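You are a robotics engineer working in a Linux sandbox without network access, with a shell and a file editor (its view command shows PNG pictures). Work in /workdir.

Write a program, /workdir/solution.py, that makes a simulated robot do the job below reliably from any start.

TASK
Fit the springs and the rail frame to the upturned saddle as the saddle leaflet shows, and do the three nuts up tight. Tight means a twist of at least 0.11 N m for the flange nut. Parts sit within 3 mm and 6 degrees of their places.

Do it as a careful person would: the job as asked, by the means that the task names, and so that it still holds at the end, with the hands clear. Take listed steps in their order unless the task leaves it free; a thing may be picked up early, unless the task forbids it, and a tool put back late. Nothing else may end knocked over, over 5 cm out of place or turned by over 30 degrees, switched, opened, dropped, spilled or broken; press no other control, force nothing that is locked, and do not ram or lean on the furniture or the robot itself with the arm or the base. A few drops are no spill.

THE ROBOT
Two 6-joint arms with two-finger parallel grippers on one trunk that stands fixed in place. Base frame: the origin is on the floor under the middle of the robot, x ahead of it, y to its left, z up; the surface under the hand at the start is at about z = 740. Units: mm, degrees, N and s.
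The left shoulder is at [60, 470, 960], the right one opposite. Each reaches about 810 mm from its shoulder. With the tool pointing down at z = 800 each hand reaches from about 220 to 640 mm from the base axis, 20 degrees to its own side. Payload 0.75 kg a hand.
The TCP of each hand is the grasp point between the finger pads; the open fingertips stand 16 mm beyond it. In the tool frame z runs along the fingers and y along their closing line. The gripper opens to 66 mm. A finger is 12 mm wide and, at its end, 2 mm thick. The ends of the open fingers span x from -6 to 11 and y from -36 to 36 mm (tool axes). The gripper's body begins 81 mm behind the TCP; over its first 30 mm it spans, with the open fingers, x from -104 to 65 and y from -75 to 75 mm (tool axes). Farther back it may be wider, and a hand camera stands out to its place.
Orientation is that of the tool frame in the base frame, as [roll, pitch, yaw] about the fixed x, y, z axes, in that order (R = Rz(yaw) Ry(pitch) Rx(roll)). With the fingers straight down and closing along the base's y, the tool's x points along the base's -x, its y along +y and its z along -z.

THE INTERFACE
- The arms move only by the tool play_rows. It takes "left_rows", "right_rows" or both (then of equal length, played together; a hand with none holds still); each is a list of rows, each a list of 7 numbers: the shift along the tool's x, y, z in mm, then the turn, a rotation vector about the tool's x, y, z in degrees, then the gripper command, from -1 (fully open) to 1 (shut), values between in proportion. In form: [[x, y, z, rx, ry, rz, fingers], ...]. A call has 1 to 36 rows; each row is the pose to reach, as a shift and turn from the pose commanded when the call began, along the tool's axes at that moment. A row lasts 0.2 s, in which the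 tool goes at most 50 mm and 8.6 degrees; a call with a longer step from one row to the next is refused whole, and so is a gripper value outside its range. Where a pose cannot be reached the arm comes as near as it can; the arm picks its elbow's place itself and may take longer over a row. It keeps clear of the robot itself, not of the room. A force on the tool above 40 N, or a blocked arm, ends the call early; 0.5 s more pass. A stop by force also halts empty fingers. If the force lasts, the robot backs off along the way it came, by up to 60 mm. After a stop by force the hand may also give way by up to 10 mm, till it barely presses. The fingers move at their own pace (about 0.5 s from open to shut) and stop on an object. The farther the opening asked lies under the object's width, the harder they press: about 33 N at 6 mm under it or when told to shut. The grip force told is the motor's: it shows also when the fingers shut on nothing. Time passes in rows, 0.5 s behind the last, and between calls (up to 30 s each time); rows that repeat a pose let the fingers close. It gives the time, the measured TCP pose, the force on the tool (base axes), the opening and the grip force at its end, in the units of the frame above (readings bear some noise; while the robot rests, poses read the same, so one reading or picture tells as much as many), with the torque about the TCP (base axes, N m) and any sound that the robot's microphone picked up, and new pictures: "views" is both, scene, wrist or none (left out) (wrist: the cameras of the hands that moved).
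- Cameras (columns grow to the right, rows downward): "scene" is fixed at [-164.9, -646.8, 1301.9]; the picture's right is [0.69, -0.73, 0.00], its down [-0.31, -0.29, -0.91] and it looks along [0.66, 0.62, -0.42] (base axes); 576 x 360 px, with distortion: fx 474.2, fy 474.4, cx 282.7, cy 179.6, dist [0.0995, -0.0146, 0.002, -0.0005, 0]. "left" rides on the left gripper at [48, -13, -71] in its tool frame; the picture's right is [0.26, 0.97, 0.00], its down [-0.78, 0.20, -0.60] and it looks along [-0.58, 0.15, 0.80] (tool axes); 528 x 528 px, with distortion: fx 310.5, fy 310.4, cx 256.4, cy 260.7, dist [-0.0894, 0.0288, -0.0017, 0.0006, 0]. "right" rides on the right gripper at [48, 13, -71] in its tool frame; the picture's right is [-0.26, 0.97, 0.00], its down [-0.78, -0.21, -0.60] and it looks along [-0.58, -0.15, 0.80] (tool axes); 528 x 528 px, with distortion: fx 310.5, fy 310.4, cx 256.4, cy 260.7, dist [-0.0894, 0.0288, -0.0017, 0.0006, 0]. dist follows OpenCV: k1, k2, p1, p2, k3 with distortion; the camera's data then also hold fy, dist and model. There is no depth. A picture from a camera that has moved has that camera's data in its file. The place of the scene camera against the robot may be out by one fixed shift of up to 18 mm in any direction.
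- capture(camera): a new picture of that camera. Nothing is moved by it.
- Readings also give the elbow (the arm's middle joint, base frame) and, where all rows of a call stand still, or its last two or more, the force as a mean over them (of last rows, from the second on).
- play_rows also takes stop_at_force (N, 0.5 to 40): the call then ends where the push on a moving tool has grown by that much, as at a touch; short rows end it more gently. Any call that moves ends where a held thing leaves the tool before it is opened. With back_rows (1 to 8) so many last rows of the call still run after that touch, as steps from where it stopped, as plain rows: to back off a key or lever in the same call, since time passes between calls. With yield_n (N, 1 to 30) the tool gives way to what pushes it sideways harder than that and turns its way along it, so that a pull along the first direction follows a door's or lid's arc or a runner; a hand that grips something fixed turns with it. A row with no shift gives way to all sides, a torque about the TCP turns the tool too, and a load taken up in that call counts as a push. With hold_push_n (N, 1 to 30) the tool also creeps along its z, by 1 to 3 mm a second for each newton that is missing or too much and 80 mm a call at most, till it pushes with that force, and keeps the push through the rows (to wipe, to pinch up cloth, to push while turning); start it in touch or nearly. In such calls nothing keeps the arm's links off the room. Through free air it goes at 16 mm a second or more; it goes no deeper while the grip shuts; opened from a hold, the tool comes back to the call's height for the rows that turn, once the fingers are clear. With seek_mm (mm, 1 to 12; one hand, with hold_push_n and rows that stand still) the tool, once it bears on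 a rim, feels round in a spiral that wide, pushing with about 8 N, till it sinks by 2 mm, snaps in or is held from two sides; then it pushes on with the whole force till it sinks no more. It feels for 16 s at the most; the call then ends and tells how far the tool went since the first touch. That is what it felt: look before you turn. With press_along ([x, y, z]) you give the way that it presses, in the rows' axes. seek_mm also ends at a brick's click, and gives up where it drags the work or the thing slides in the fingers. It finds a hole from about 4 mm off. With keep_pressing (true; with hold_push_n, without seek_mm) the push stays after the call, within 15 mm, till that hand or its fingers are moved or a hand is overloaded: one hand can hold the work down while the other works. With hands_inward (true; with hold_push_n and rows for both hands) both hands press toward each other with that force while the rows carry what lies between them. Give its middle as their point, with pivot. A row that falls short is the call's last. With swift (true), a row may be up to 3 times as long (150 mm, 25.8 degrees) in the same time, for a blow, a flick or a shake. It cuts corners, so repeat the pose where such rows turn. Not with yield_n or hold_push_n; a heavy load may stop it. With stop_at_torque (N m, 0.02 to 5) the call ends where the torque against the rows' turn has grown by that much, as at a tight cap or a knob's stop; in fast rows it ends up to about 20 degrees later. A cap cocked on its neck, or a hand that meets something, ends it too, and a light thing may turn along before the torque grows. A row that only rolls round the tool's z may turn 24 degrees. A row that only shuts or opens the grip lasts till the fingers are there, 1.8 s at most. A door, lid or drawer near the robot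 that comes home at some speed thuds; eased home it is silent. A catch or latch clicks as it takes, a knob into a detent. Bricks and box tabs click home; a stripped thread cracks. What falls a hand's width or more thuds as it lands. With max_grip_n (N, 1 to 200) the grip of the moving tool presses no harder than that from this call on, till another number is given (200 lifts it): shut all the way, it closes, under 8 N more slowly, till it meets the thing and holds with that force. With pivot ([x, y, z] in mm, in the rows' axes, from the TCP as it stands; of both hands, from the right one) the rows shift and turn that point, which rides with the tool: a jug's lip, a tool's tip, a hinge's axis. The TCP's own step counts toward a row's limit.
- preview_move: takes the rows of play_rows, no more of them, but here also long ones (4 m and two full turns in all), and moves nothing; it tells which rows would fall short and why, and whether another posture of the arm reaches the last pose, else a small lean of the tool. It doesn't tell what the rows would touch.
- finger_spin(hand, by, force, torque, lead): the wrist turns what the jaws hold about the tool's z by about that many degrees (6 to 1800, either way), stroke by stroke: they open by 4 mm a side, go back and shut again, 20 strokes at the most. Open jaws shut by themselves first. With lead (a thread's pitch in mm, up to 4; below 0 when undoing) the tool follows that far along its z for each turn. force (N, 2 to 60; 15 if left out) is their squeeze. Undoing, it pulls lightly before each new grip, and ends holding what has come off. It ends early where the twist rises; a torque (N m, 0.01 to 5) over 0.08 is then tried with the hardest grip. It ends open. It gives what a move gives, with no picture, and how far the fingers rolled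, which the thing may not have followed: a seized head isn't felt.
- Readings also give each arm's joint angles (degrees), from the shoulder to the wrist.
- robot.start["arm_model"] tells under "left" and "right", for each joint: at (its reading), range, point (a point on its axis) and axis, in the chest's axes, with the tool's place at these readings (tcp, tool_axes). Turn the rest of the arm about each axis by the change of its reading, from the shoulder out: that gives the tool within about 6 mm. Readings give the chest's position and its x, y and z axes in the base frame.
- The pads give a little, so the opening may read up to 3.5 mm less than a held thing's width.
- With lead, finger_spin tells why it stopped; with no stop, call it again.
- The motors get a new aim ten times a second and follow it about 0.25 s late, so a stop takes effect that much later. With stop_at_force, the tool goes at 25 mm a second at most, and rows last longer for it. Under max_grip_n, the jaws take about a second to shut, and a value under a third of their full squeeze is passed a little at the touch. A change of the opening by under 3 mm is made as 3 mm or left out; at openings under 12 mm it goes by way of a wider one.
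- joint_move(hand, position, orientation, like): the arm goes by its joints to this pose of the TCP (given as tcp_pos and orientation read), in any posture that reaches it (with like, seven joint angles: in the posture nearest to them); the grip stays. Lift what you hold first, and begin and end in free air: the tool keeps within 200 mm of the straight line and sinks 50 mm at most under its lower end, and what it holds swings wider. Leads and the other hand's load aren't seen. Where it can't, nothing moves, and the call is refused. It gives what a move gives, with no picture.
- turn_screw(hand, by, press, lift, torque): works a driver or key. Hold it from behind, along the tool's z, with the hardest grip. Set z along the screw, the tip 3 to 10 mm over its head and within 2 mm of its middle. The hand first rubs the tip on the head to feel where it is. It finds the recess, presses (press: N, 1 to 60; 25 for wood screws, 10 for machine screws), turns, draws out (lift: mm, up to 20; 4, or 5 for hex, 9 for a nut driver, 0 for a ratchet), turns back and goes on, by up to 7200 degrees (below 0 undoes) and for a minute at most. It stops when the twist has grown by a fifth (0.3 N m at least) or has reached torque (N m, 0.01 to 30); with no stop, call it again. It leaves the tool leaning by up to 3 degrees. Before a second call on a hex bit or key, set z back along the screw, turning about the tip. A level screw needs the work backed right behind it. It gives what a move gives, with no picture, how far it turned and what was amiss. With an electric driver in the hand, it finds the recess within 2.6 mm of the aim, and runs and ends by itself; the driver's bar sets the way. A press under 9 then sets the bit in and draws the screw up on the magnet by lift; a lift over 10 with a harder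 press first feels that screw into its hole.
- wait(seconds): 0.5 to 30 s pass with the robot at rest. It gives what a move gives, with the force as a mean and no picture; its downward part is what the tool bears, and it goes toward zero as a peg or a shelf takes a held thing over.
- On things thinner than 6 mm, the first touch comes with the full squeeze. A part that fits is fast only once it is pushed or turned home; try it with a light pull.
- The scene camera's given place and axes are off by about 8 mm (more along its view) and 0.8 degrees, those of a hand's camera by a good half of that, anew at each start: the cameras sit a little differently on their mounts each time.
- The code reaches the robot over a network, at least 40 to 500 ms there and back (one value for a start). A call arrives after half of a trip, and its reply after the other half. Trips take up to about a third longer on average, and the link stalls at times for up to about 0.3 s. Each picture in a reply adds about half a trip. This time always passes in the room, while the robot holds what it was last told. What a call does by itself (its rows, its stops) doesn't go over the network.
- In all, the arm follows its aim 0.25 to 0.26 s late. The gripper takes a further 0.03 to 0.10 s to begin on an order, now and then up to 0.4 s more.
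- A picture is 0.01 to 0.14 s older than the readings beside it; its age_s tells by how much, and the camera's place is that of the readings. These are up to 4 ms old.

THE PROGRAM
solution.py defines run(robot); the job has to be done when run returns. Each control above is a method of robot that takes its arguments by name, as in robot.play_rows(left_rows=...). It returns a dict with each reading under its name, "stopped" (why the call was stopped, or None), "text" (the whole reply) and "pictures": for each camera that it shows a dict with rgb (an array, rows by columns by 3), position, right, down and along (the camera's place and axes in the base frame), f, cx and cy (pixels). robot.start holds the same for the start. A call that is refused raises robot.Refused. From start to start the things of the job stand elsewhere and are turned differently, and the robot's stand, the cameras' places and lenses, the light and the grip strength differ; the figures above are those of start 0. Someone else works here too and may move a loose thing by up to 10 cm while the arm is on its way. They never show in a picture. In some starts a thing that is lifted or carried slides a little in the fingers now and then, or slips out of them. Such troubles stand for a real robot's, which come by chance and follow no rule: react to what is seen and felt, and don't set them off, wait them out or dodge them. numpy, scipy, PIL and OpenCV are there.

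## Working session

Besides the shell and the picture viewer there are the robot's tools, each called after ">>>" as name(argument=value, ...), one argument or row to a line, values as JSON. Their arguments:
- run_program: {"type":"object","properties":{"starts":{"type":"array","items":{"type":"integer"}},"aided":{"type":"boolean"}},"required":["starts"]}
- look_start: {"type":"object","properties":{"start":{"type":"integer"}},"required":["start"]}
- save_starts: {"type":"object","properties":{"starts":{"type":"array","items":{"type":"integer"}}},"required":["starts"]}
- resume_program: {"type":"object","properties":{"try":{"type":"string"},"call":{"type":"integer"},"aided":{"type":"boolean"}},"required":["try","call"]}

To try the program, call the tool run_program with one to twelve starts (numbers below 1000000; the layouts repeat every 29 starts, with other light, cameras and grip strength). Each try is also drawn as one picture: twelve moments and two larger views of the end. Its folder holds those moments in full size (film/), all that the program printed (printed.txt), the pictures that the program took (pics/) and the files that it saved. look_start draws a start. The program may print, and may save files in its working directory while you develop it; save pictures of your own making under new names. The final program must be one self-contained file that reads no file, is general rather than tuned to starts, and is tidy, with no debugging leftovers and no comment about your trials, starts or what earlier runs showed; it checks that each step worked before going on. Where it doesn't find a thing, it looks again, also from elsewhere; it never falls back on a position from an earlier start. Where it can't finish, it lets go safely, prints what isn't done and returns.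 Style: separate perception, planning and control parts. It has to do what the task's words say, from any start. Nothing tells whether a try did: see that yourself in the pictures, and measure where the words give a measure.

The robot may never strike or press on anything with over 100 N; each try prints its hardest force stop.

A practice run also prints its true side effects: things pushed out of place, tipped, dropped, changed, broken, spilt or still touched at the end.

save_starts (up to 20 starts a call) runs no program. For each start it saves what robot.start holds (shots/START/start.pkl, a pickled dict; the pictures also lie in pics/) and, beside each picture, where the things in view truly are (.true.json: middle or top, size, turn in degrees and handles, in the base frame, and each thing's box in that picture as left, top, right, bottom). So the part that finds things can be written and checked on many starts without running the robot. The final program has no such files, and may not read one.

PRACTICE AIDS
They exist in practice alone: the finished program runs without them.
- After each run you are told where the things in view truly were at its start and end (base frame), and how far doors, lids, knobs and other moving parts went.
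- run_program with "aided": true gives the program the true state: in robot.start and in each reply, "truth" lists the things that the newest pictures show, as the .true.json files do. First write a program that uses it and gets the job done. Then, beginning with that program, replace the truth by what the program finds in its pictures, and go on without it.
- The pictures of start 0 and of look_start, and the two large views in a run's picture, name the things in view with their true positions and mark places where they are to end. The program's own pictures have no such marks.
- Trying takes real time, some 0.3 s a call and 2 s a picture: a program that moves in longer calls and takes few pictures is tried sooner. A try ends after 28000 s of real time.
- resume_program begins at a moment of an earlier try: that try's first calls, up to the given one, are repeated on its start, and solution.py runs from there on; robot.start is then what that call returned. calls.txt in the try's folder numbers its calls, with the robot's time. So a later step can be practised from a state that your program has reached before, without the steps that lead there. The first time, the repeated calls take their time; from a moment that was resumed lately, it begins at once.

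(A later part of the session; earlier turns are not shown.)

```bash
cd /workdir && cat src/80_arm.py src/85_handling.py
```

```text
# ======================================================================================
# Control: one arm
# ======================================================================================


class Setback(Exception):
    """A step did not go as planned."""


def grip_for(opening):
    return float(np.clip(1 - 2 * opening / FULL_OPENING, -1, 1))


class Lag:
    """How far each joint stays behind its aim: by its sag, and by its friction while it moves."""

    SPREAD, SCATTER, MOST = 0.15, 0.2, 0.6

    def __init__(self):
        self.bias, self.doubt = np.zeros(6), np.full(6, self.SPREAD ** 2)
        self.borne, self.astray = np.zeros(6), False

    def sag(self, joints):
        upper, hand = np.cos(np.radians([joints[1], joints[1] + joints[2] + joints[4]]))
        return self.bias - self.borne + (0, -0.4 - 1.1 * upper, -0.37, 0, -0.33 * hand, 0)

    @staticmethod
    def friction(joints):
        return np.array([0.1, 0.4 + 0.5 * np.cos(np.radians(joints[1])), 0.33, 0.09, 0.17, 0.07])

    def moved(self, change):
        """What was learnt holds near one posture only."""
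        kept = np.exp(-length(change[:5]) / 80)
        self.bias, self.doubt = kept * self.bias, kept ** 2 * self.doubt + (1 - kept ** 2) * self.SPREAD ** 2

    def learn(self, aim, joints, heading):
        surprise, friction = aim - joints - self.sag(joints), self.friction(joints)
        surprise -= np.where(heading != 0, heading * friction, np.clip(surprise, -friction - 0.2, friction + 0.2))
        gain = self.doubt / (self.doubt + self.SCATTER ** 2)
        self.bias = np.clip(self.bias + gain * np.clip(surprise, -0.8, 0.8), -self.MOST, self.MOST)
        self.doubt = np.where(heading != 0, 1 - gain, 1) * self.doubt + 0.05 ** 2

    def taken_over(self, joints):
        """After a stop the robot takes the measured pose for its aim, and bears the sag by itself."""
        self.borne, self.astray = self.borne + self.sag(joints), True


class Arm:
    """Moves an arm to true poses on the board, in spite of its friction and its false readings."""

    def __init__(self, robot, side, scene):
        self.robot, self.side, self.scene = robot, side, scene
        self.linkage, self.hand = Linkage(robot.start, side), HANDS[side]
        self.mount, self.finger_views, self.wood = MOUNTS[side], [], 0.4
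        self.errors, self.oriented = ArmErrors(self.linkage, self.mount, np.eye(4)), False
        self.joints = self.linkage.solve(read_pose(robot.start, side))
        self.lag, self.grip, self.held, self.hold = Lag(), -1.0, None, None
        self.aim = self.joints + self.lag.sag(self.joints)
        self._read(robot.start)

    # ---- poses

    @property
    def tool(self):
        return self.tool_for(self.joints)

    @property
    def tip(self):
        return carry(self.tool, FINGERTIP)

    @property
    def shoulder(self):
        return carry(self.errors.base, self.linkage.shoulder)

    @property
    def twist(self):
        """The torque against a clockwise turn of the hand, in N m."""
        return -float(np.dot(self.reply[self.side + "_torque"], self.linkage.tool(self.joints)[:3, 2]))

    def tool_for(self, joints):
        return self.errors.camera(joints) @ inverse(self.mount)

    def joints_for(self, tool):
        return self.errors.joints_for(tool @ self.mount)

    # ---- calls

    def _call(self, control, **arguments):
        try:
            self._read(getattr(self.robot, control)(**arguments))
        except self.robot.Refused as refusal:
            raise Setback(f"the {self.side} arm refused a move: {refusal}") from None

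    def _read(self, reply):
        joints = self.linkage.solve(read_pose(reply, self.side))
        self.errors.moved(joints - self.joints)
        self.reply, self.joints = reply, joints
        self.opening = float(reply[self.side + "_opening"])

    def _play(self, aims, **options):
        """Sends joint aims as rows. Tells whether all were played."""
        origin = inverse(self.linkage.tool(self.aim))
        steps = [origin @ self.linkage.tool(aim) for aim in aims]
        rows = [[*map(float, step[:3, 3]), *map(float, rotvec_of(step)), self.grip] for step in steps]
        self._call("play_rows", **{self.side + "_rows": rows}, **options)
        whole = not self.reply["stopped"] and "out of reach" not in self.reply["text"]
        self.aim = np.array(aims[-1])
        if not whole:
            self.aim = self.joints.copy()
            self.lag.taken_over(self.joints)
        return whole

    def jump(self, tool):
        """Goes by the joints through free air; after that the motors' aim is known exactly."""
        joints = self.joints_for(tool)
        aim = joints + Lag().sag(joints)
        target = self.linkage.tool(aim)
        angles = Rotation.from_matrix(target[:3, :3]).as_euler("xyz", degrees=True)
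        self._call("joint_move", hand=self.side, position=target[:3, 3].tolist(), orientation=angles.tolist(),
                   like=[float(angle) for angle in self.reply[self.side + "_joint angles"]])
        self.lag, self.aim = Lag(), aim

    def follow(self, path, step=30.0, swing_step=6.2, opening=None, look=False, learn=True, **options):
        """Follows joint angles, leading each joint by its friction, and then lets the friction go slack.

        The fingers go to `opening` first. Tells whether the arm got to the end.
        """
        rows = paced(self.linkage, path, step, swing_step)
        self.lag.moved(rows[-1] - self.joints)
        heading, mark, aims = np.zeros(6), self.joints, []
        if opening is not None:
            self.grip, aims = grip_for(opening), [self.aim]
        for joints in rows:
            moving = np.abs(joints - mark) > 0.04
            heading, mark = np.where(moving, np.sign(joints - mark), heading), np.where(moving, joints, mark)
            aims.append(joints + self.lag.sag(joints) + heading * self.lag.friction(joints))
        arrival = aims[-1]
        aims += [arrival, arrival, rows[-1] + self.lag.sag(rows[-1])]
        pieces = np.array_split(aims, 1 + (len(aims) - 1) // 36)
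        for piece in pieces:
            views = {"views": "wrist"} if look and piece is pieces[-1] else {}
            if not self._play(piece, **views, **options):
                return False
        if learn:
            self.lag.learn(arrival, self.joints, heading)
        return True

    def _proceed(self, path, options):
        if not self.follow(path, **options):
            raise Setback(f"the {self.side} arm was stopped on its way")
        return self.see() if options.get("look") else None

    def go(self, tool, **options):
        """Goes along a straight line."""
        return self._proceed(straight_path(self, self.tool, tool), options)

    def travel(self, tool, margin=20.0, **options):
        """Goes to a pose over whatever is in the way."""
        return self._proceed(way_over(self, tool, self.scene.obstacles(), margin), options)

    def rise(self, height, look=False):
        """Goes up into free air, and there regains a known aim if that was lost."""
        astray = self.lag.astray
        picture = self.go(within_reach(self, raised(self.tool, height)), step=12, learn=False, look=look and not astray)
        if astray:
            self.jump(self.tool)
        return self.look() if look and astray else picture

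    def _joint_slopes(self, point):
        """For each joint, how far a point of the hand shifts per degree, and the joint's axis."""
        _, points, axes = self.linkage.chain(self.joints + self.errors.offset)
        points, axes = carry(self.errors.base, points), axes @ self.errors.base[:3, :3].T
        return np.radians(np.cross(axes, point - points)), axes

    def _move_joints(self, change, **options):
        return self._proceed([self.joints, self.joints + change], {"look": True, "learn": False, **options})

    def nudge(self, point, shift, twist=0.0):
        """Shifts a point of the hand a little sideways by the wrist alone, whose friction is least."""
        shifts, axes = self._joint_slopes(point)
        change = np.linalg.lstsq(np.c_[shifts[3:, :2], axes[3:, 2]].T, np.r_[shift[:2], twist], rcond=None)[0]
        return self._move_joints(np.r_[0, 0, 0, np.clip(change, -3, 3)])

    def dip_way(self, point):
        """Where a point of the hand goes for each mm of a dip."""
        shift = self._joint_slopes(point)[0][1]
        return shift / -shift[2]

    def dip(self, point, depth):
        """Lowers a point of the hand by the shoulder alone, so that it keeps to one arc however the joint sticks."""
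        return self._move_joints(np.eye(6)[1] * depth / -self._joint_slopes(point)[0][1, 2], step=3)

    def turn_on(self, change):
        """Moves the joints' aim on by a change, whatever holds them back."""
        return self._play([self.aim + change] * 2)

    def set_opening(self, opening):
        self.grip = grip_for(opening)
        self._play([self.aim])

    # ---- seeing

    def picture(self):
        """The picture of the last reply, at the pose that the readings suggest."""
        picture = Picture(self.reply["pictures"][self.side])
        if self.opening > 60 and self.held is None and len(self.finger_views) < 6:
            self.finger_views.append((copy.copy(picture), self.opening))
            self.mount = fit_mount(self.side, self.finger_views).pose
        picture.pose = self.errors.camera(self.joints)
        picture.free = free_of_fingers(picture, self.mount, self.opening)
        return picture

    def see(self):
        """The picture of the last reply, placed by what it shows of the board."""
        picture, errors = self.picture(), self.errors
        fit = self.scene.locate_camera(picture, errors.spread(self.joints), self._held_before)
        if fit.count > 150 and fit.share < 0.36:
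            errors = errors.doubting_base(10, 3)
            fit = self.scene.locate_camera(picture, errors.spread(self.joints), self._held_before)
            if fit.share < 0.45:
                self.oriented = False
                raise Setback("the board is not where it was")
        if fit.share >= 0.36 and fit.support > 25:
            self.errors, picture.pose = errors, fit.pose
            errors.learn(self.joints, fit)
            self.scene.follow_saddle(fit)
        self.scene.judge_wood(picture, self.wood)
        self.wood = picture.wood
        return picture

    def _held_before(self, camera):
        return [self.held.at(camera @ inverse(self.mount) @ self.hold)] if self.held else []

    def look(self, place=True):
        self._play([self.aim], views="wrist")
        return self.see() if place else None

    def find_board(self):
        """Looks for the saddle in the last picture, with no knowledge of where the board is."""
        picture, best = self.picture(), None
        picture.pose = self.linkage.tool(self.joints) @ self.mount
        for _, saddle in saddle_guesses(picture):
            errors = ArmErrors(self.linkage, self.mount, self.scene.saddle.pose @ inverse(saddle)).doubting_base(10, 5)
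            picture.pose = errors.camera(self.joints)
            fit = self.scene.locate_camera(picture, errors.spread(self.joints))
            if fit.share > 0.52 and fit.support > (best[0].support if best else 160):
                best = fit, errors
        if best:
            self.errors, self.oriented = best[1], True
            self.errors.learn(self.joints, best[0])


# ======================================================================================
# Control: taking a part and putting it in its place
# ======================================================================================


class Handling:
    """One arm's work on one part, along a planned move."""

    def __init__(self, move):
        self.move, self.arm, self.scene, self.part = move, move.arm, move.arm.scene, move.source.part
        self.kind, self.width = self.part.kind, GRIPS[self.part.kind].width
        self.steady_hold, self.anchor, self.place = None, None, None
        self.aimed = move.source.where @ move.grip      # the tool's pose at the berth in hand

    # ---- taking

    def take(self):
        arm, part, grip = self.arm, self.part, self.move.grip
        part.pose = self.move.source.where
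        arm.grip = -1.0
        self._resight(arm.travel(within_reach(arm, raised(part.pose @ grip, 55)), 25, look=True), 4.0)
        arm.grip = grip_for(self.width + Berth.SLACK)
        cover = part.surface()[0][:, 2].max() - carry(part.pose @ grip, FINGERTIP)[2]
        self._resight(arm.go(raised(part.pose @ grip, np.clip(cover + 5, 10, 18)), step=15, look=True), 1.5)
        target = part.pose @ grip
        for attempt in range(3):
            arm.go(target, step=8, learn=attempt == 0)
            if length((inverse(target) @ arm.tool)[:3, 3] * (0.8, 0.5, 1)) < 1.5:
                break
        arm.set_opening(0)
        self.scene.loose.remove(part)
        arm.held, arm.hold = part, inverse(arm.tool) @ part.pose
        arm.hold[1, 3] = inverse(grip)[1, 3]
        self.steady_hold = arm.hold
        self._check_grip()
        self._find_in_hand(arm.rise(30, look=True))

    def _resight(self, picture, doubt):
        fit = self.scene.pin_down(self.part, [picture], doubt)
        if fit.share < self.kind.least_share:
            raise Setback(f"the {self.kind.name} is not where it was")
        self.part.pose = fit.pose

    @property
    def gripped(self):
        return self.arm.held is self.part and -4.5 < self.arm.opening - self.width < 3.0

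    def _check_grip(self):
        if not self.gripped:
            raise Setback(f"the {self.kind.name} is not held rightly")

    def _find_in_hand(self, picture):
        """Measures how the part sits in the fingers, also if it has slid. Tells whether it was seen there."""
        arm = self.arm
        self._check_grip()
        tool = picture.pose @ inverse(arm.mount)
        where = tool @ nudged(arm.hold, 0.5 * twist_between(arm.hold, self.steady_hold))

        def fit_within(*sigmas):
            spread = np.kron(np.eye(2), tool[:3, :3]) * sigmas
            spread[:3] += np.radians(np.cross(spread[3:].T, where[:3, 3] - carry(tool, FINGERTIP))).T
            return fit_body(self.part.at(where), [picture], self.scene.bodies(), spread)

        near, wide = fit_within(1.0, 0.4, 1.0, 1.0, 2.5, 1.0), fit_within(3.0, 0.5, 3.0, 1.5, 8.0, 3.0)
        if wide.share > max(near.share + 0.12, self.kind.least_share) and wide.support > near.support:
            arm.hold = self.steady_hold = inverse(tool) @ wide.pose
        elif near.share > 0.8 * self.kind.least_share:
            arm.hold = inverse(tool) @ near.pose
        return max(near.share, wide.share) > 0.7 * self.kind.least_share

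    # ---- putting

    def put_on(self, step):
        """Puts the part on the saddle and lets go. Gives a picture of the place."""
        self._head_for(self.scene.saddle, self.move.goal, step.gates[0] - step.drop + 18)
        step.tried = True
        if len(step.gates) > 1:
            self._align(step.gates[0] + 5, 3.0)
        self._thread(step.gates[-1] - step.drop)
        self._lower(4.0)
        self._let_go()
        self.scene.saddle_touched()
        return self.arm.rise(35, look=True)

    def set_down(self, goal):
        """Stands the part on the board."""
        self._head_for(self.scene.board, goal, 40)
        self._align(9, 4.0)
        self._lower(1.0)
        self._let_go()
        self.scene.loose.append(self.part)
        self._resight(self.arm.rise(45, look=True), 2.0)

    def _head_for(self, anchor, goal, height):
        self.anchor, self.place = anchor, inverse(anchor.pose) @ goal
        self.place = pose(self.place[:3, 3], turn(swing(self.place[:3, 2], Z_AXIS) * (anchor is self.scene.saddle))
                          @ self.place[:3, :3])
        self.aimed = goal @ self.move.grip
        self.arm.travel(self._tool_for(height * Z_AXIS), 12)

    def _goal(self, shift):
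        return shifted(self.anchor.pose @ self.place, shift)

    def _tool_for(self, shift):
        return within_reach(self.arm, self._goal(shift) @ inverse(self.arm.hold))

    @property
    def _where(self):
        return self.arm.tool @ self.arm.hold

    @property
    def _offset(self):
        """Of the held part from its place."""
        return self._where[:3, 3] - self._goal(0)[:3, 3]

    def _align(self, height, tolerance, line=lambda height: height * Z_AXIS):
        """Brings the part to about a height over its place, and there onto a line that leads to it."""
        arm = self.arm
        picture = arm.go(self._tool_for(line(height)), step=10, look=True)
        for _ in range(5):
            self._find_in_hand(picture)
            miss = twist_between(self._where, self._goal(line(self._offset[2])))
            twist = miss[5] if self.kind.period > 60 else 0.0
            posed = -2.5 < self._offset[2] - height < 4 and length(miss[3:5]) < 3
            if posed and length(np.r_[miss[:2], twist]) < tolerance:
                break
            if posed and length(miss[:2]) < 4:
                picture = arm.nudge(self._where[:3, 3], miss[:3], twist)
            else:
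                picture = arm.go(self._tool_for(line(height)), step=10, look=True)

    def _thread(self, gate):
        """Gets the part over what it meets at the height `gate`, trying round about if it does not go."""
        arm = self.arm
        for aside in np.r_[[np.zeros(3)], 1.1 * circle(6)[[0, 2, 4, 1, 3, 5]]]:
            way = arm.dip_way(self._goal(gate * Z_AXIS)[:3, 3])
            self._align(gate + 4.5, 0.7, lambda height: aside + (gate - 1) * Z_AXIS + (gate - 1 - height) * way)
            seen = self._dip(self._offset[2] - gate + 9)
            if seen and -3.5 <= self._offset[2] - gate < -1.2:
                seen = self._dip(8)
            if seen and self._offset[2] < gate - 3.5 and length(self._offset[:2]) < 4.5:
                return
            arm.rise(gate + 8 - self._offset[2])
        raise Setback(f"the {self.kind.name} does not go onto its stud")

    def _dip(self, depth):
        self.scene.saddle_touched()
        return self._find_in_hand(self.arm.dip(self._where[:3, 3], depth))

    def _lower(self, slack):
        """Lowers the part to its place, pushing a little more if it stops short."""
        for push in (0, 4):
            if self._offset[2] > slack * (0.5 if push == 0 else 1):
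                self.scene.saddle_touched()
                self._find_in_hand(self.arm.go(self._tool_for(-push * Z_AXIS), step=6, learn=False, look=True))

    def _let_go(self):
        arm = self.arm
        self.part.pose = self._where
        arm.follow([arm.joints, arm.joints], learn=False)
        arm.set_opening(self.width + Berth.SLACK)
        arm.held = None
```

```bash
cd /workdir && cat src/87_nuts.py src/90_job.py; cat dev/dev_solution.py; cat dev/hooks.py
```

```text
# ======================================================================================
# Control: running a nut down its stud and tightening it
# ======================================================================================


class Tightening:
    """Turns a nut in strokes about its stud, taking a fresh grip on its flats for each."""

    SEATED, FIRM, TIGHT = 0.13, 0.18, 0.25      # N m; a reading holds up to 0.1 of the wrist's own friction

    def __init__(self, strokes, nut):
        self.strokes, self.nut, self.arm, self.scene = strokes, nut, strokes.arm, strokes.arm.scene
        tip = min(STUD_TIPS, key=lambda tip: length((tip - nut.place[:3, 3])[:2]))
        self.seat, self.aside, self.yaw = tip[2] - NUT_SEATS, np.zeros(3), strokes.first

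    def run(self):
        self._approach()
        sweep, turned, misses = self.strokes.first - self.strokes.last, 0.0, 0
        while turned < 12 * 360 and misses < 6:
            start, careful = self.yaw, self._height < 1.3 * NUT_LEAD
            end = max(self.strokes.last, start - 120) if careful else self.strokes.last
            whole = self._stroke(end, 7.0 if careful else 9.0 + 0.035 * sweep)
            on_flats = NUT_FLATS - 1.5 < self.arm.opening < NUT_FLATS + 3.2
            turned += start - self.yaw
            if on_flats:
                self._nut_turned(start - self.yaw)
            else:
                misses += 1
                self._move_nut(1.5 if self.arm.opening > NUT_FLATS else -1.0, 0)
            if whole and on_flats:
                self._swing_back(look=careful or turned // 200 != (turned - start + self.yaw) // 200)
            else:
                self._withdraw()
                self._approach()
                if not whole and self._tighten():
                    return self._check_height(self._withdraw(look=True))
                misses += not whole
        raise Setback("a flange nut does not come tight")

    # ---- where the nut is

    @property
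    def _height(self):
        return self.nut.place[2, 3] - self.seat

    def _move_nut(self, rise, yaw):
        place = self.nut.place
        z = np.clip(place[2, 3] + rise, self.seat, self.seat + NUT_SEATS - NUT_SLIDES + 1)
        self.nut.place = flat_pose(*place[:2, 3], z, bearing(place[:3, 0]) + yaw)
        self.nut.pose = self.scene.saddle.pose @ self.nut.place

    def _nut_turned(self, angle):
        self._move_nut(-NUT_LEAD * angle / 360, self.yaw + 30 - bearing(self.nut.pose[:3, 0]))

    def _sight(self, picture, yaw_doubt):
        fit = fit_body(self.nut, [picture], self.scene.bodies(but=self.nut), np.diag([0.8, 0.8, 0.5, 0.5, 0.5, yaw_doubt]))
        if fit.share > 0.4:
            twist = twist_between(self.nut.pose, fit.pose)
            self.aside = 0.6 * twist[:3] * (1, 1, 0)
            self._move_nut(0, twist[5])

    def _check_height(self, picture):
        where = self.scene.find_on_saddle(self.nut, picture)
        self._move_nut(0 if where is None else where[2, 3] - self.nut.pose[2, 3], 0)
        if self._height > 3.5:
            raise Setback("a flange nut is stuck above its seat")

    def _first_flats(self):
        """The first yaw in the hand's swing at which the fingers lie on two flats."""
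        first = self.strokes.first + self.strokes.SPARE
        return first - (first - bearing(self.nut.pose[:3, 0]) - 30) % 60

    # ---- moves

    def _tool(self, yaw, height=0.0):
        return pinch(self.nut.pose[:3, 3] + self.aside + (self.strokes.DEPTH + height) * Z_AXIS, yaw, self.strokes.pitch)

    def _arc(self, end, rise=0.0):
        shares = np.linspace(0, 1, 2 + int(abs(end - self.yaw) / 4))[1:]
        return [self.arm.joints] + [self.arm.joints_for(self._tool(self.yaw + share * (end - self.yaw), share * rise))
                                    for share in shares]

    def _approach(self):
        arm = self.arm
        arm.grip, self.yaw = grip_for(self.strokes.OPENING), self._first_flats()
        arm.travel(self._tool(self.yaw, 24), 8)
        self._sight(arm.go(self._tool(self.yaw, 11), step=8, look=True), 15.0)
        self.yaw = self._first_flats()
        arm.go(self._tool(self.yaw), step=5)
        self._centre()

    def _centre(self):
        for _ in range(2):
            target = self._tool(self.yaw)
            if length((inverse(target) @ self.arm.tool)[:3, 3] * (1, 0.6, 1)) > 2.3:
                self.arm.go(target, step=5, learn=False)

    def _stroke(self, end, swing_step):
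        """Grips and turns. Tells whether the nut gave way all along."""
        middle = (self.yaw + end) / 2
        whole = self.arm.follow(self._arc(end, -NUT_LEAD * (self.yaw - end) / 360), swing_step=swing_step, opening=0,
                                learn=False, swift=True, stop_at_torque=self.SEATED)
        self.yaw = middle + wrapped(bearing(-self.arm.tool[:3, 0]) - middle)
        self.scene.saddle_touched()
        return whole

    def _swing_back(self, look):
        start = self._first_flats()
        if not self.arm.follow(self._arc(start), swing_step=18, opening=self.strokes.OPENING, look=look, swift=True):
            raise Setback(f"the {self.arm.side} arm was stopped at a flange nut")
        self.yaw = start
        if look:
            self._sight(self.arm.see(), 3.0)
        self._centre()

    def _withdraw(self, look=False):
        self.arm.set_opening(self.strokes.OPENING)
        return self.arm.rise(22, look)

    def _tighten(self):
        """Turns on by small steps, till the twist is high or the nut prises the fingers open. Tells whether it came to that."""
        arm, twists, openings = self.arm, [0.0], []
        arm.set_opening(0)
        self.scene.saddle_touched()
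        while len(twists) < 20 and self.yaw > self.strokes.last - 6 and arm.opening > NUT_FLATS - 1.5:
            arm.turn_on(arm.joints_for(self._tool(self.yaw - 3)) - arm.joints_for(self._tool(self.yaw)))
            self.yaw -= 3
            twists.append(arm.twist)
            openings.append(arm.opening)
            steady = np.mean(twists[-2:])
            if steady > self.TIGHT or (steady > self.FIRM and arm.opening > min(openings) + 0.45):
                self._nut_turned(0)
                return True
            if len(twists) > 7 and np.mean(twists[-4:]) < 0.06:
                break
        self._nut_turned(3 * len(openings))
        self._withdraw()
        self._approach()
        return False


# ======================================================================================
# The job
# ======================================================================================


class Job:
    PATIENCE = 8        # setbacks in one step
    OVERVIEWS = [(450, 40), (450, -80), (450, 160), (520, 0), (400, -40)]       # base frame
    SIGHTS = {"left": [(-120, 130), (70, 130), (70, 310), (-120, 330)],
              "right": [(-120, -60), (80, -40), (70, -240), (-100, -300)]}
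    CLOSE_SIGHTS = [(x, y) for x, ys in ((-165, range(-360, 361, 144)), (-25, range(360, -361, -144)),
                                         (115, range(-360, 361, 144))) for y in ys]
    LOOKS = ((FRAME,), (LARGE_SPRING,), (LOWER_CUP, UPPER_CUP), (BRACE,), (NOSE_SPRING,), (NUT,))

    def __init__(self, robot):
        self.scene = Scene()
        self.arms = [Arm(robot, side, self.scene) for side in ("left", "right")]
        self.steps, self.slack_nuts = leaflet_steps(), []
        self.handling, self.surveyed = None, False

    def undone(self):
        return ([f"the {step.name} is not fitted" for step in self.steps]
                + [f"the {step.name} is not tight" for step, _ in self.slack_nuts])

    def run(self):
        setbacks = 0
        while self.undone() and setbacks < self.PATIENCE:
            try:
                if setbacks:
                    self.recover()
                self.handling = None
                if self.steps:
                    self.fit_next(setbacks)
                else:
                    self.tighten_next(setbacks)
                setbacks = 0
            except (Setback, np.linalg.LinAlgError) as setback:
                print(f"Setback: {setback}.")
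                setbacks, self.surveyed = setbacks + 1, False
                if self.handling:
                    self.scene.shunned.append((self.handling.arm, self.handling.aimed))
        self.stand_clear()

    # ---- looking

    def orient(self, arm):
        """Finds the board from above, if the arm has lost it or not yet seen it."""
        if arm.oriented:
            return
        arm.errors = ArmErrors(arm.linkage, arm.mount, np.eye(4))
        known = [carry(inverse(other.errors.base), (-25, 20, 0))[:2] for other in self.arms if other.oriented]
        for index, (x, y) in enumerate(known + self.OVERVIEWS):
            tool = viewpoint(arm, np.array([x, y, TABLE_Z + 30]), 330, 20 * (index % 3))
            if tool is not None and not arm.oriented:
                arm.jump(tool)
                arm.look(place=False)
                arm.find_board()
        if not arm.oriented:
            raise Setback("the saddle cannot be found")

    def survey(self, effort, known=()):
        """Finds the loose parts anew; looks closer, and from other sides, while one that is needed is missing."""
        pictures = []
        for arm in self.arms:
            self.make_room(arm)
            if not arm.oriented:
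                self.orient(arm)
                pictures.append(arm.see())
            pictures += self.view(arm, [(x, y, 10) for x, y in self.SIGHTS[arm.side]], 300, 0)
        for arm, sign in zip(self.arms, (1, -1)):
            if self.discover(pictures, known):
                break
            self.make_room(arm)
            pictures = pictures[-14:] + self.view(arm, [(x, y, 10) for x, y in self.CLOSE_SIGHTS if sign * y > 0],
                                                  230, (30, -30, 0)[effort % 3])
        else:
            self.discover(pictures, known)
        self.surveyed = True

    def view(self, arm, points, distance, turn_by):
        tools = [viewpoint(arm, np.array(point, float), distance, turn_by) for point in points]
        balls, arm.grip = self.scene.obstacles(), -1.0
        return [arm.travel(tool, 15, look=True) for tool in tools
                if tool is not None and clearance(arm.hand, tool, (FULL_OPENING,), balls) > 12]

    def inspect(self, part):
        """Looks closely, from several sides, for a part that may be on the saddle. Gives its pose, or None."""
        where, top = None, carry(part.pose, part.kind.height * Z_AXIS)
        arms = sorted(self.arms, key=lambda arm: length(arm.tip - top))
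        for arm, (distance, turn_by) in itertools.product(arms, ((165, 0), (185, 45))):
            self.make_room(arm)
            self.orient(arm)
            for picture in self.view(arm, [top], distance, turn_by):
                seen = self.scene.find_on_saddle(part, picture)
                if seen is not None and sits(seen, part.pose):
                    return seen
                if seen is not None and seen[2, 3] > part.pose[2, 3] - 2:
                    where = seen
        return where

    def missing(self, kinds):
        return sum(step.kind in kinds for step in self.steps) - sum(part.kind in kinds for part in self.scene.loose)

    def discover(self, pictures, known):
        """Lists the loose parts that the pictures show. Tells whether all that are needed are among them."""
        self.scene.loose = list(known)
        for kinds in self.LOOKS:
            if self.missing(kinds) > 0:
                self.scene.discover(kinds, pictures, Scene.LOW, Scene.HIGH, self.missing(kinds))
        return all(self.missing([step.kind]) <= 0 for step in self.steps)

    # ---- working

    def fit_next(self, effort):
        step, misplaced = self.steps[0], []
        if step.tried and effort:
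            part = Part(step.kind, self.scene.saddle.pose @ step.place)
            part.pose = self.inspect(part)
            if self.accept(step, part):
                return
            misplaced = [] if part.pose is None else [part]
        if not self.surveyed or not any(part.kind is step.kind for part in self.scene.loose):
            self.survey(effort, misplaced)
        part, picture = self.bring(step, misplaced or [part for part in self.scene.loose if part.kind is step.kind])
        part.pose = shifted(part.pose, (self.scene.saddle.pose @ step.place - part.pose)[:3, 3])
        part.pose = self.scene.find_on_saddle(part, picture)
        if not self.accept(step, part):
            raise Setback(f"the {step.name} is not seen in its place")

    def bring(self, step, parts):
        """Puts one of the parts on the saddle, if need be by way of rests on the board. Gives it, and a picture of it."""
        for _ in range(4):
            place = raised(self.scene.saddle.pose @ step.place, step.drop)
            plan = plan_move(self.scene, self.arms, parts, place, step.gates[0] + 12)
            if plan is None:
                raise Setback(f"the {step.kind.name} cannot be {'reached' if parts else 'found'}")
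            move, direct = plan
            self.make_room(move.arm)
            self.handling = Handling(move)
            self.handling.take()
            if direct:
                return self.handling.part, self.handling.put_on(step)
            self.handling.set_down(move.goal)
        raise Setback(f"the {step.kind.name} cannot be brought to its place")

    def accept(self, step, part):
        """Counts the step as done if the part was seen in its place, and tells whether it was."""
        if part.pose is None or not sits(part.pose, self.scene.saddle.pose @ step.place):
            return False
        self.scene.add_fitted(part, step.place)
        self.steps.remove(step)
        if part.kind is NUT:
            self.slack_nuts.append((step, part))
        return True

    def tighten_next(self, effort):
        step, nut = self.slack_nuts[0]
        for arm in self.arms:
            if not arm.oriented:
                self.make_room(arm)
                self.orient(arm)
        if effort and self.inspect(nut) is None:
            self.scene.fitted.remove(nut)
            self.steps.append(self.slack_nuts.pop(0)[0])
            raise Setback(f"the {step.name} is not there any more")
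        strokes = Strokes(self.scene, self.arms, nut)
        if np.isinf(strokes.cost):
            raise Setback(f"the {step.name} cannot be reached")
        self.make_room(strokes.arm)
        Tightening(strokes, nut).run()
        self.slack_nuts.pop(0)

    # ---- keeping out of the way

    def park(self, arm):
        home = tool_at(np.array([300.0, 380.0 if arm.side == "left" else -380.0, 990.0]), 0)
        if length((arm.linkage.tool(arm.joints) - home)[:3, 3]) < 60:
            return
        if arm.oriented:
            arm.travel(arm.errors.base @ home, 25)
        else:
            arm.jump(arm.errors.base @ home)

    def make_room(self, arm):
        for other in self.arms:
            if other is not arm:
                self.park(other)

    def recover(self):
        """Frees both hands and lifts them clear of the work."""
        for arm in self.arms:
            if arm.held and self.handling.gripped:
                arm.rise(max(125 - (arm.tool @ arm.hold)[2, 3], 5))
                self.orient(arm)
                self.set_aside(arm)
            elif arm.held or arm.grip > 0.9:
                arm.held = None
                arm.set_opening(min(arm.opening + 14, FULL_OPENING))
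            if arm.lag.astray or arm.tip[2] < 135:
                arm.rise(max(135 - arm.tip[2], 10))

    def set_aside(self, arm):
        move = self.handling.move

        def cost(berth):
            return berth.leaving[self.arms.index(arm), move.family] + length((berth.where[:3, 3] - arm.tip)[:2]) / 150

        berths = [berth.examine(self.scene) for berth in sorted(rests(self.scene, self.arms, arm.held), key=cost)[:6]]
        self.handling.set_down(move.goal_at(min(berths + [move.source], key=cost)))

    def stand_clear(self):
        for _ in range(3):
            try:
                self.recover()
                for arm in self.arms:
                    self.park(arm)
                return
            except (Setback, np.linalg.LinAlgError) as setback:
                print(f"Setback: {setback}.")


def run(robot):
    job = Job(robot)
    job.run()
    undone = job.undone()
    print("Not done: " + "; ".join(undone) + "." if undone else "The saddle is assembled and its three nuts are tight.")
import sys; sys.path.insert(0,'/workdir/dev')
import load, hooks; load.load(globals())
open('source.py','w').write(load.source())
run_job=run
def run(robot): hooks.main(globals(),robot)
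# dev-only logging
import pickle, os, time, sys, cv2, numpy as np
np.set_printoptions(precision=2,suppress=True,linewidth=220)
T0=time.time(); _out=None; _log=None; CALLS=[0]; LAST={}
_print=print
def print(*a):
    global _out
    if _out is None: _out=open('trace.txt','w',buffering=1)
    _print(*a,file=_out)
def log(**e):
    global _log
    if _log is None: _log=open('log.pkl','wb')
    pickle.dump(dict(e,call=CALLS[0]),_log); _log.flush()
def f(v,n=1): return '['+' '.join(f'{x:.{n}f}' for x in np.ravel(v))+']'
def _names(g):
    N={id(v):k for k,v in g.items() if isinstance(v,type) or type(v).__name__ in ('Kind','Hand')}
    for k,v in g.items():
        if type(v).__name__=='Kind': N[id(v.solids)]='solids:'+k
    for k,v in g['HANDS'].items(): N[id(v)]='hand:'+k
    return N
def checkpoint(g,robot,job):
    N=_names(g); N[id(robot)]='robot'
    class P(pickle.Pickler):
        def persistent_id(s,o):
            if type(o).__name__ in ('Picture','Handling') or (isinstance(o,dict) and 'pictures' in o): return 'none'
            return N.get(id(o)) if not (isinstance(o,type) and o.__module__ in ('builtins','numpy')) else None
    P(open(f'ck_{CALLS[0]}.pkl','wb')).dump(job)
def restore(g,robot,path):
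    class U(pickle.Unpickler):
        def persistent_load(s,k): return robot if k=='robot' else None if k=='none' else g[k[7:]].solids if k.startswith('solids:') else g['HANDS'][k[5:]] if k.startswith('hand:') else g[k]
    return U(open(path,'rb')).load()
class Counted:
    def __init__(s,r): s.r=r; s.start=r.start; s.Refused=r.Refused
    def __getattr__(s,k):
        fn=getattr(s.r,k)
        def call(**a):
            CALLS[0]+=1; r=fn(**a); LAST['t']=r.get('time',0)
            if r.get('truth'): LAST['truth']=r['truth']
            head=r['text'].split('time:')[0].strip().replace('\n',' ')
            extra=[l for l in r['text'].split('\n') if 'sound' in l.lower() or 'heard' in l.lower()]
            if r['stopped'] or extra or 'hold_push_n' in a or 'reach' in head: print(f'   c{CALLS[0]} TEXT',{k:v for k,v in a.items() if 'rows' not in k},r['stopped'],'|',head[:400],extra)
            log(kind='call',control=k,args=a,reply={k:v for k,v in r.items() if k!='pictures'})
            return r
        return call
def wrap(cls,name,before=None,after=None):
    fn=getattr(cls,name)
    def w(s,*a,**k):
        if before: before(s,*a,**k)
        r=fn(s,*a,**k)
        if after: after(s,r,*a,**k)
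        return r
    setattr(cls,name,w)
def install(g):
    Arm,Job,H,T=g['Arm'],g['Job'],g['Handling'],g['Tightening']; st={}; tb,inv=g['twist_between'],g['inverse']
    def head(): return f"c{CALLS[0]} t{LAST.get('t',0):.0f} rt{time.time()-T0:.0f}"
    def followed(s,ok,path,**o):
        r=s.reply; k=s.side; e=tb(s.tool_for(path[-1]),s.tool)
        print(f"  {k[0]} {head()} tip {f(s.tip)} err {f(e)} q {f(s.joints,0)} F {f(r[k+'_force'],0)} tw {s.twist:.2f} op {s.opening}"+('' if ok else ' STOPPED'))
    wrap(Arm,'follow',after=followed)
    wrap(Arm,'turn_on',after=lambda s,r,c: print(f"  turn_on {head()} tw {s.twist:.2f} op {s.opening} yaw {g['bearing'](-s.tool[:3,0]):.1f} F {f(s.reply[s.side+'_force'],0)}"))
    wrap(Arm,'set_opening',after=lambda s,r,o: print(f"  set_opening {o} {head()} -> {s.opening} gf {s.reply[s.side+'_grasp_force']}"))
    wrap(Arm,'jump',after=lambda s,r,o: print(f"  jump {s.side[0]} {head()} tip {f(s.tip)} err {f(tb(o,s.tool))}"))
    wrap(g['Scene'],'locate_camera',after=lambda s,r,*a,**k: st.update(fit=r))
    def seen(s,q):
        ft=st['fit']; q.n=CALLS[0]; d=tb(ft.starts[0]@inv(s.mount),ft.pose@inv(s.mount))
        print(f"  see#{q.n} {s.side} share {ft.share:.2f} n {ft.count} d {f(d)} |u| {np.linalg.norm(ft.steps):.1f} sd {f(np.sqrt(np.diag(ft.covariance))[:3],2)} saddle {f(tb(g['SADDLE_ON_BOARD'],s.scene.saddle.pose)[[0,1,5]])}")
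        log(kind='see',side=s.side,pose=q.pose,start=ft.starts[0],spread=ft.spread,share=ft.share,mount=s.mount,opening=s.opening,joints=s.joints,wood=q.wood,
            hold=s.hold,held=s.held.kind.name if s.held else None,saddle=s.scene.saddle.pose,parts=[(p.kind.name,p.pose,p in s.scene.fitted) for p in s.scene.loose+s.scene.fitted])
    wrap(Arm,'see',after=seen)
    fb=g['fit_body']
    def fit_body(body,pictures,others,spread):
        ft=fb(body,pictures,others,spread); chain=[sys._getframe(k).f_code.co_name for k in (1,2,3,4)]
        if 'discover' not in chain:
            name=[v.name for k,v in g.items() if type(v).__name__=='Kind' and v.solids is body.solids]
            print(f"    fit({chain[1]}) #{getattr(pictures[0],'n','?')} share {ft.share:.2f} n {ft.count} d {f(tb(body.pose,ft.pose))} at {f(ft.pose[:3,3])} tilt {f(ft.pose[:2,2]*57.3)}")
            log(kind='fit',n=getattr(pictures[0],'n',None),pose=ft.pose,start=body.pose,name=name,share=ft.share,by=chain[1])
        return ft
    g['fit_body']=fit_body
    wrap(g['Scene'],'find_on_saddle',after=lambda s,r,p,q: print('  ON SADDLE',p.kind.name,None if r is None else f(tb(p.pose,r))))
    def found(s,r,*a,**k):
        for p in r: print('  FOUND',p.kind.name,f(p.pose[:3,3]),f(g['rotvec_of'](p.pose),0))
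    wrap(g['Scene'],'discover',after=found)
    def step(name):
        def before(s,*a):
            print(f'STEP {name}',s.steps[0].name if s.steps else len(s.slack_nuts),head()); checkpoint(g,s.arms[0].robot,s)
        return before
    wrap(Job,'fit_next',before=step('fit')); wrap(Job,'tighten_next',before=step('tighten'))
    for n in ('survey','inspect','recover','stand_clear'): wrap(Job,n,before=lambda s,*a,n=n: print('JOB',n,head()))
    def planned(s,r,m):
        w=m.source.arms.index(m.arm); A,B=m.source.where@m.grip,m.goal@m.grip; ab=g['angle_between']; Z=g['Z_AXIS']
        print(f"PLAN {s.kind.name} {m.arm.side} cost {m.source.taking[w,m.family]:.1f}+{m.target.leaving[w,m.family]:.1f} pitch {ab(A[:3,2],-Z):.0f}->{ab(B[:3,2],-Z):.0f} yaw {g['bearing'](-A[:3,0]):.0f}->{g['bearing'](-B[:3,0]):.0f} from {f(m.source.where[:3,3])} to {f(m.goal[:3,3])}")
    wrap(H,'__init__',after=planned)
    def held(s,r,*a):
        if s.place is not None: print(f"    IN HAND {r} hold {f(tb(inv(s.move.grip),s.arm.hold))} miss {f(tb(s.arm.tool@s.arm.hold,s._goal(0)))}")
        else: print(f"    IN HAND hold {f(tb(inv(s.move.grip),s.arm.hold))}")
    wrap(H,'_find_in_hand',after=held)
    for n in ("_align","_thread","_dip","_lower","_let_go"): wrap(H,n,before=lambda s,*a,n=n: print(" ",n,[round(float(x),1) for x in a[:2]]))
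    wrap(T,'__init__',after=lambda s,r,k,n: print(f'STROKES {k.arm.side} pitch {k.pitch} {k.first:.0f}..{k.last:.0f} cost {k.cost:.1f} nut {f(n.place[:3,3])}'))
    wrap(T,'_stroke',after=lambda s,r,*a: print(f'  STROKE whole {r} yaw {s.yaw:.0f} height {s._height:.2f} aside {f(s.aside[:2])}'))
    wrap(T,'_tighten',before=lambda s: print('  TIGHTEN'),after=lambda s,r: print('  TIGHT',r))
    def say(*a): print('SAY',head(),*a); _print(f'c{CALLS[0]}',*a)
    g['print']=say
def main(g,robot):
    install(g); R=Counted(robot)
    try:
        if robot.start.get('time',0)>0:
            path=open('/workdir/tmp/resume.txt').read().strip(); CALLS[0]=int(path.split('ck_')[1].split('.')[0])
            job=restore(g,R,path)
            for A in job.arms: A.reply=robot.start; A.finger_views=[None]*6
            if os.path.exists('/workdir/tmp/resume.py'): exec(open('/workdir/tmp/resume.py').read(),g,dict(job=job))
            job.run(); _print('undone',job.undone())
        else: g['run_job'](R)
    finally: _print('real time %.0f'%(time.time()-T0))
```

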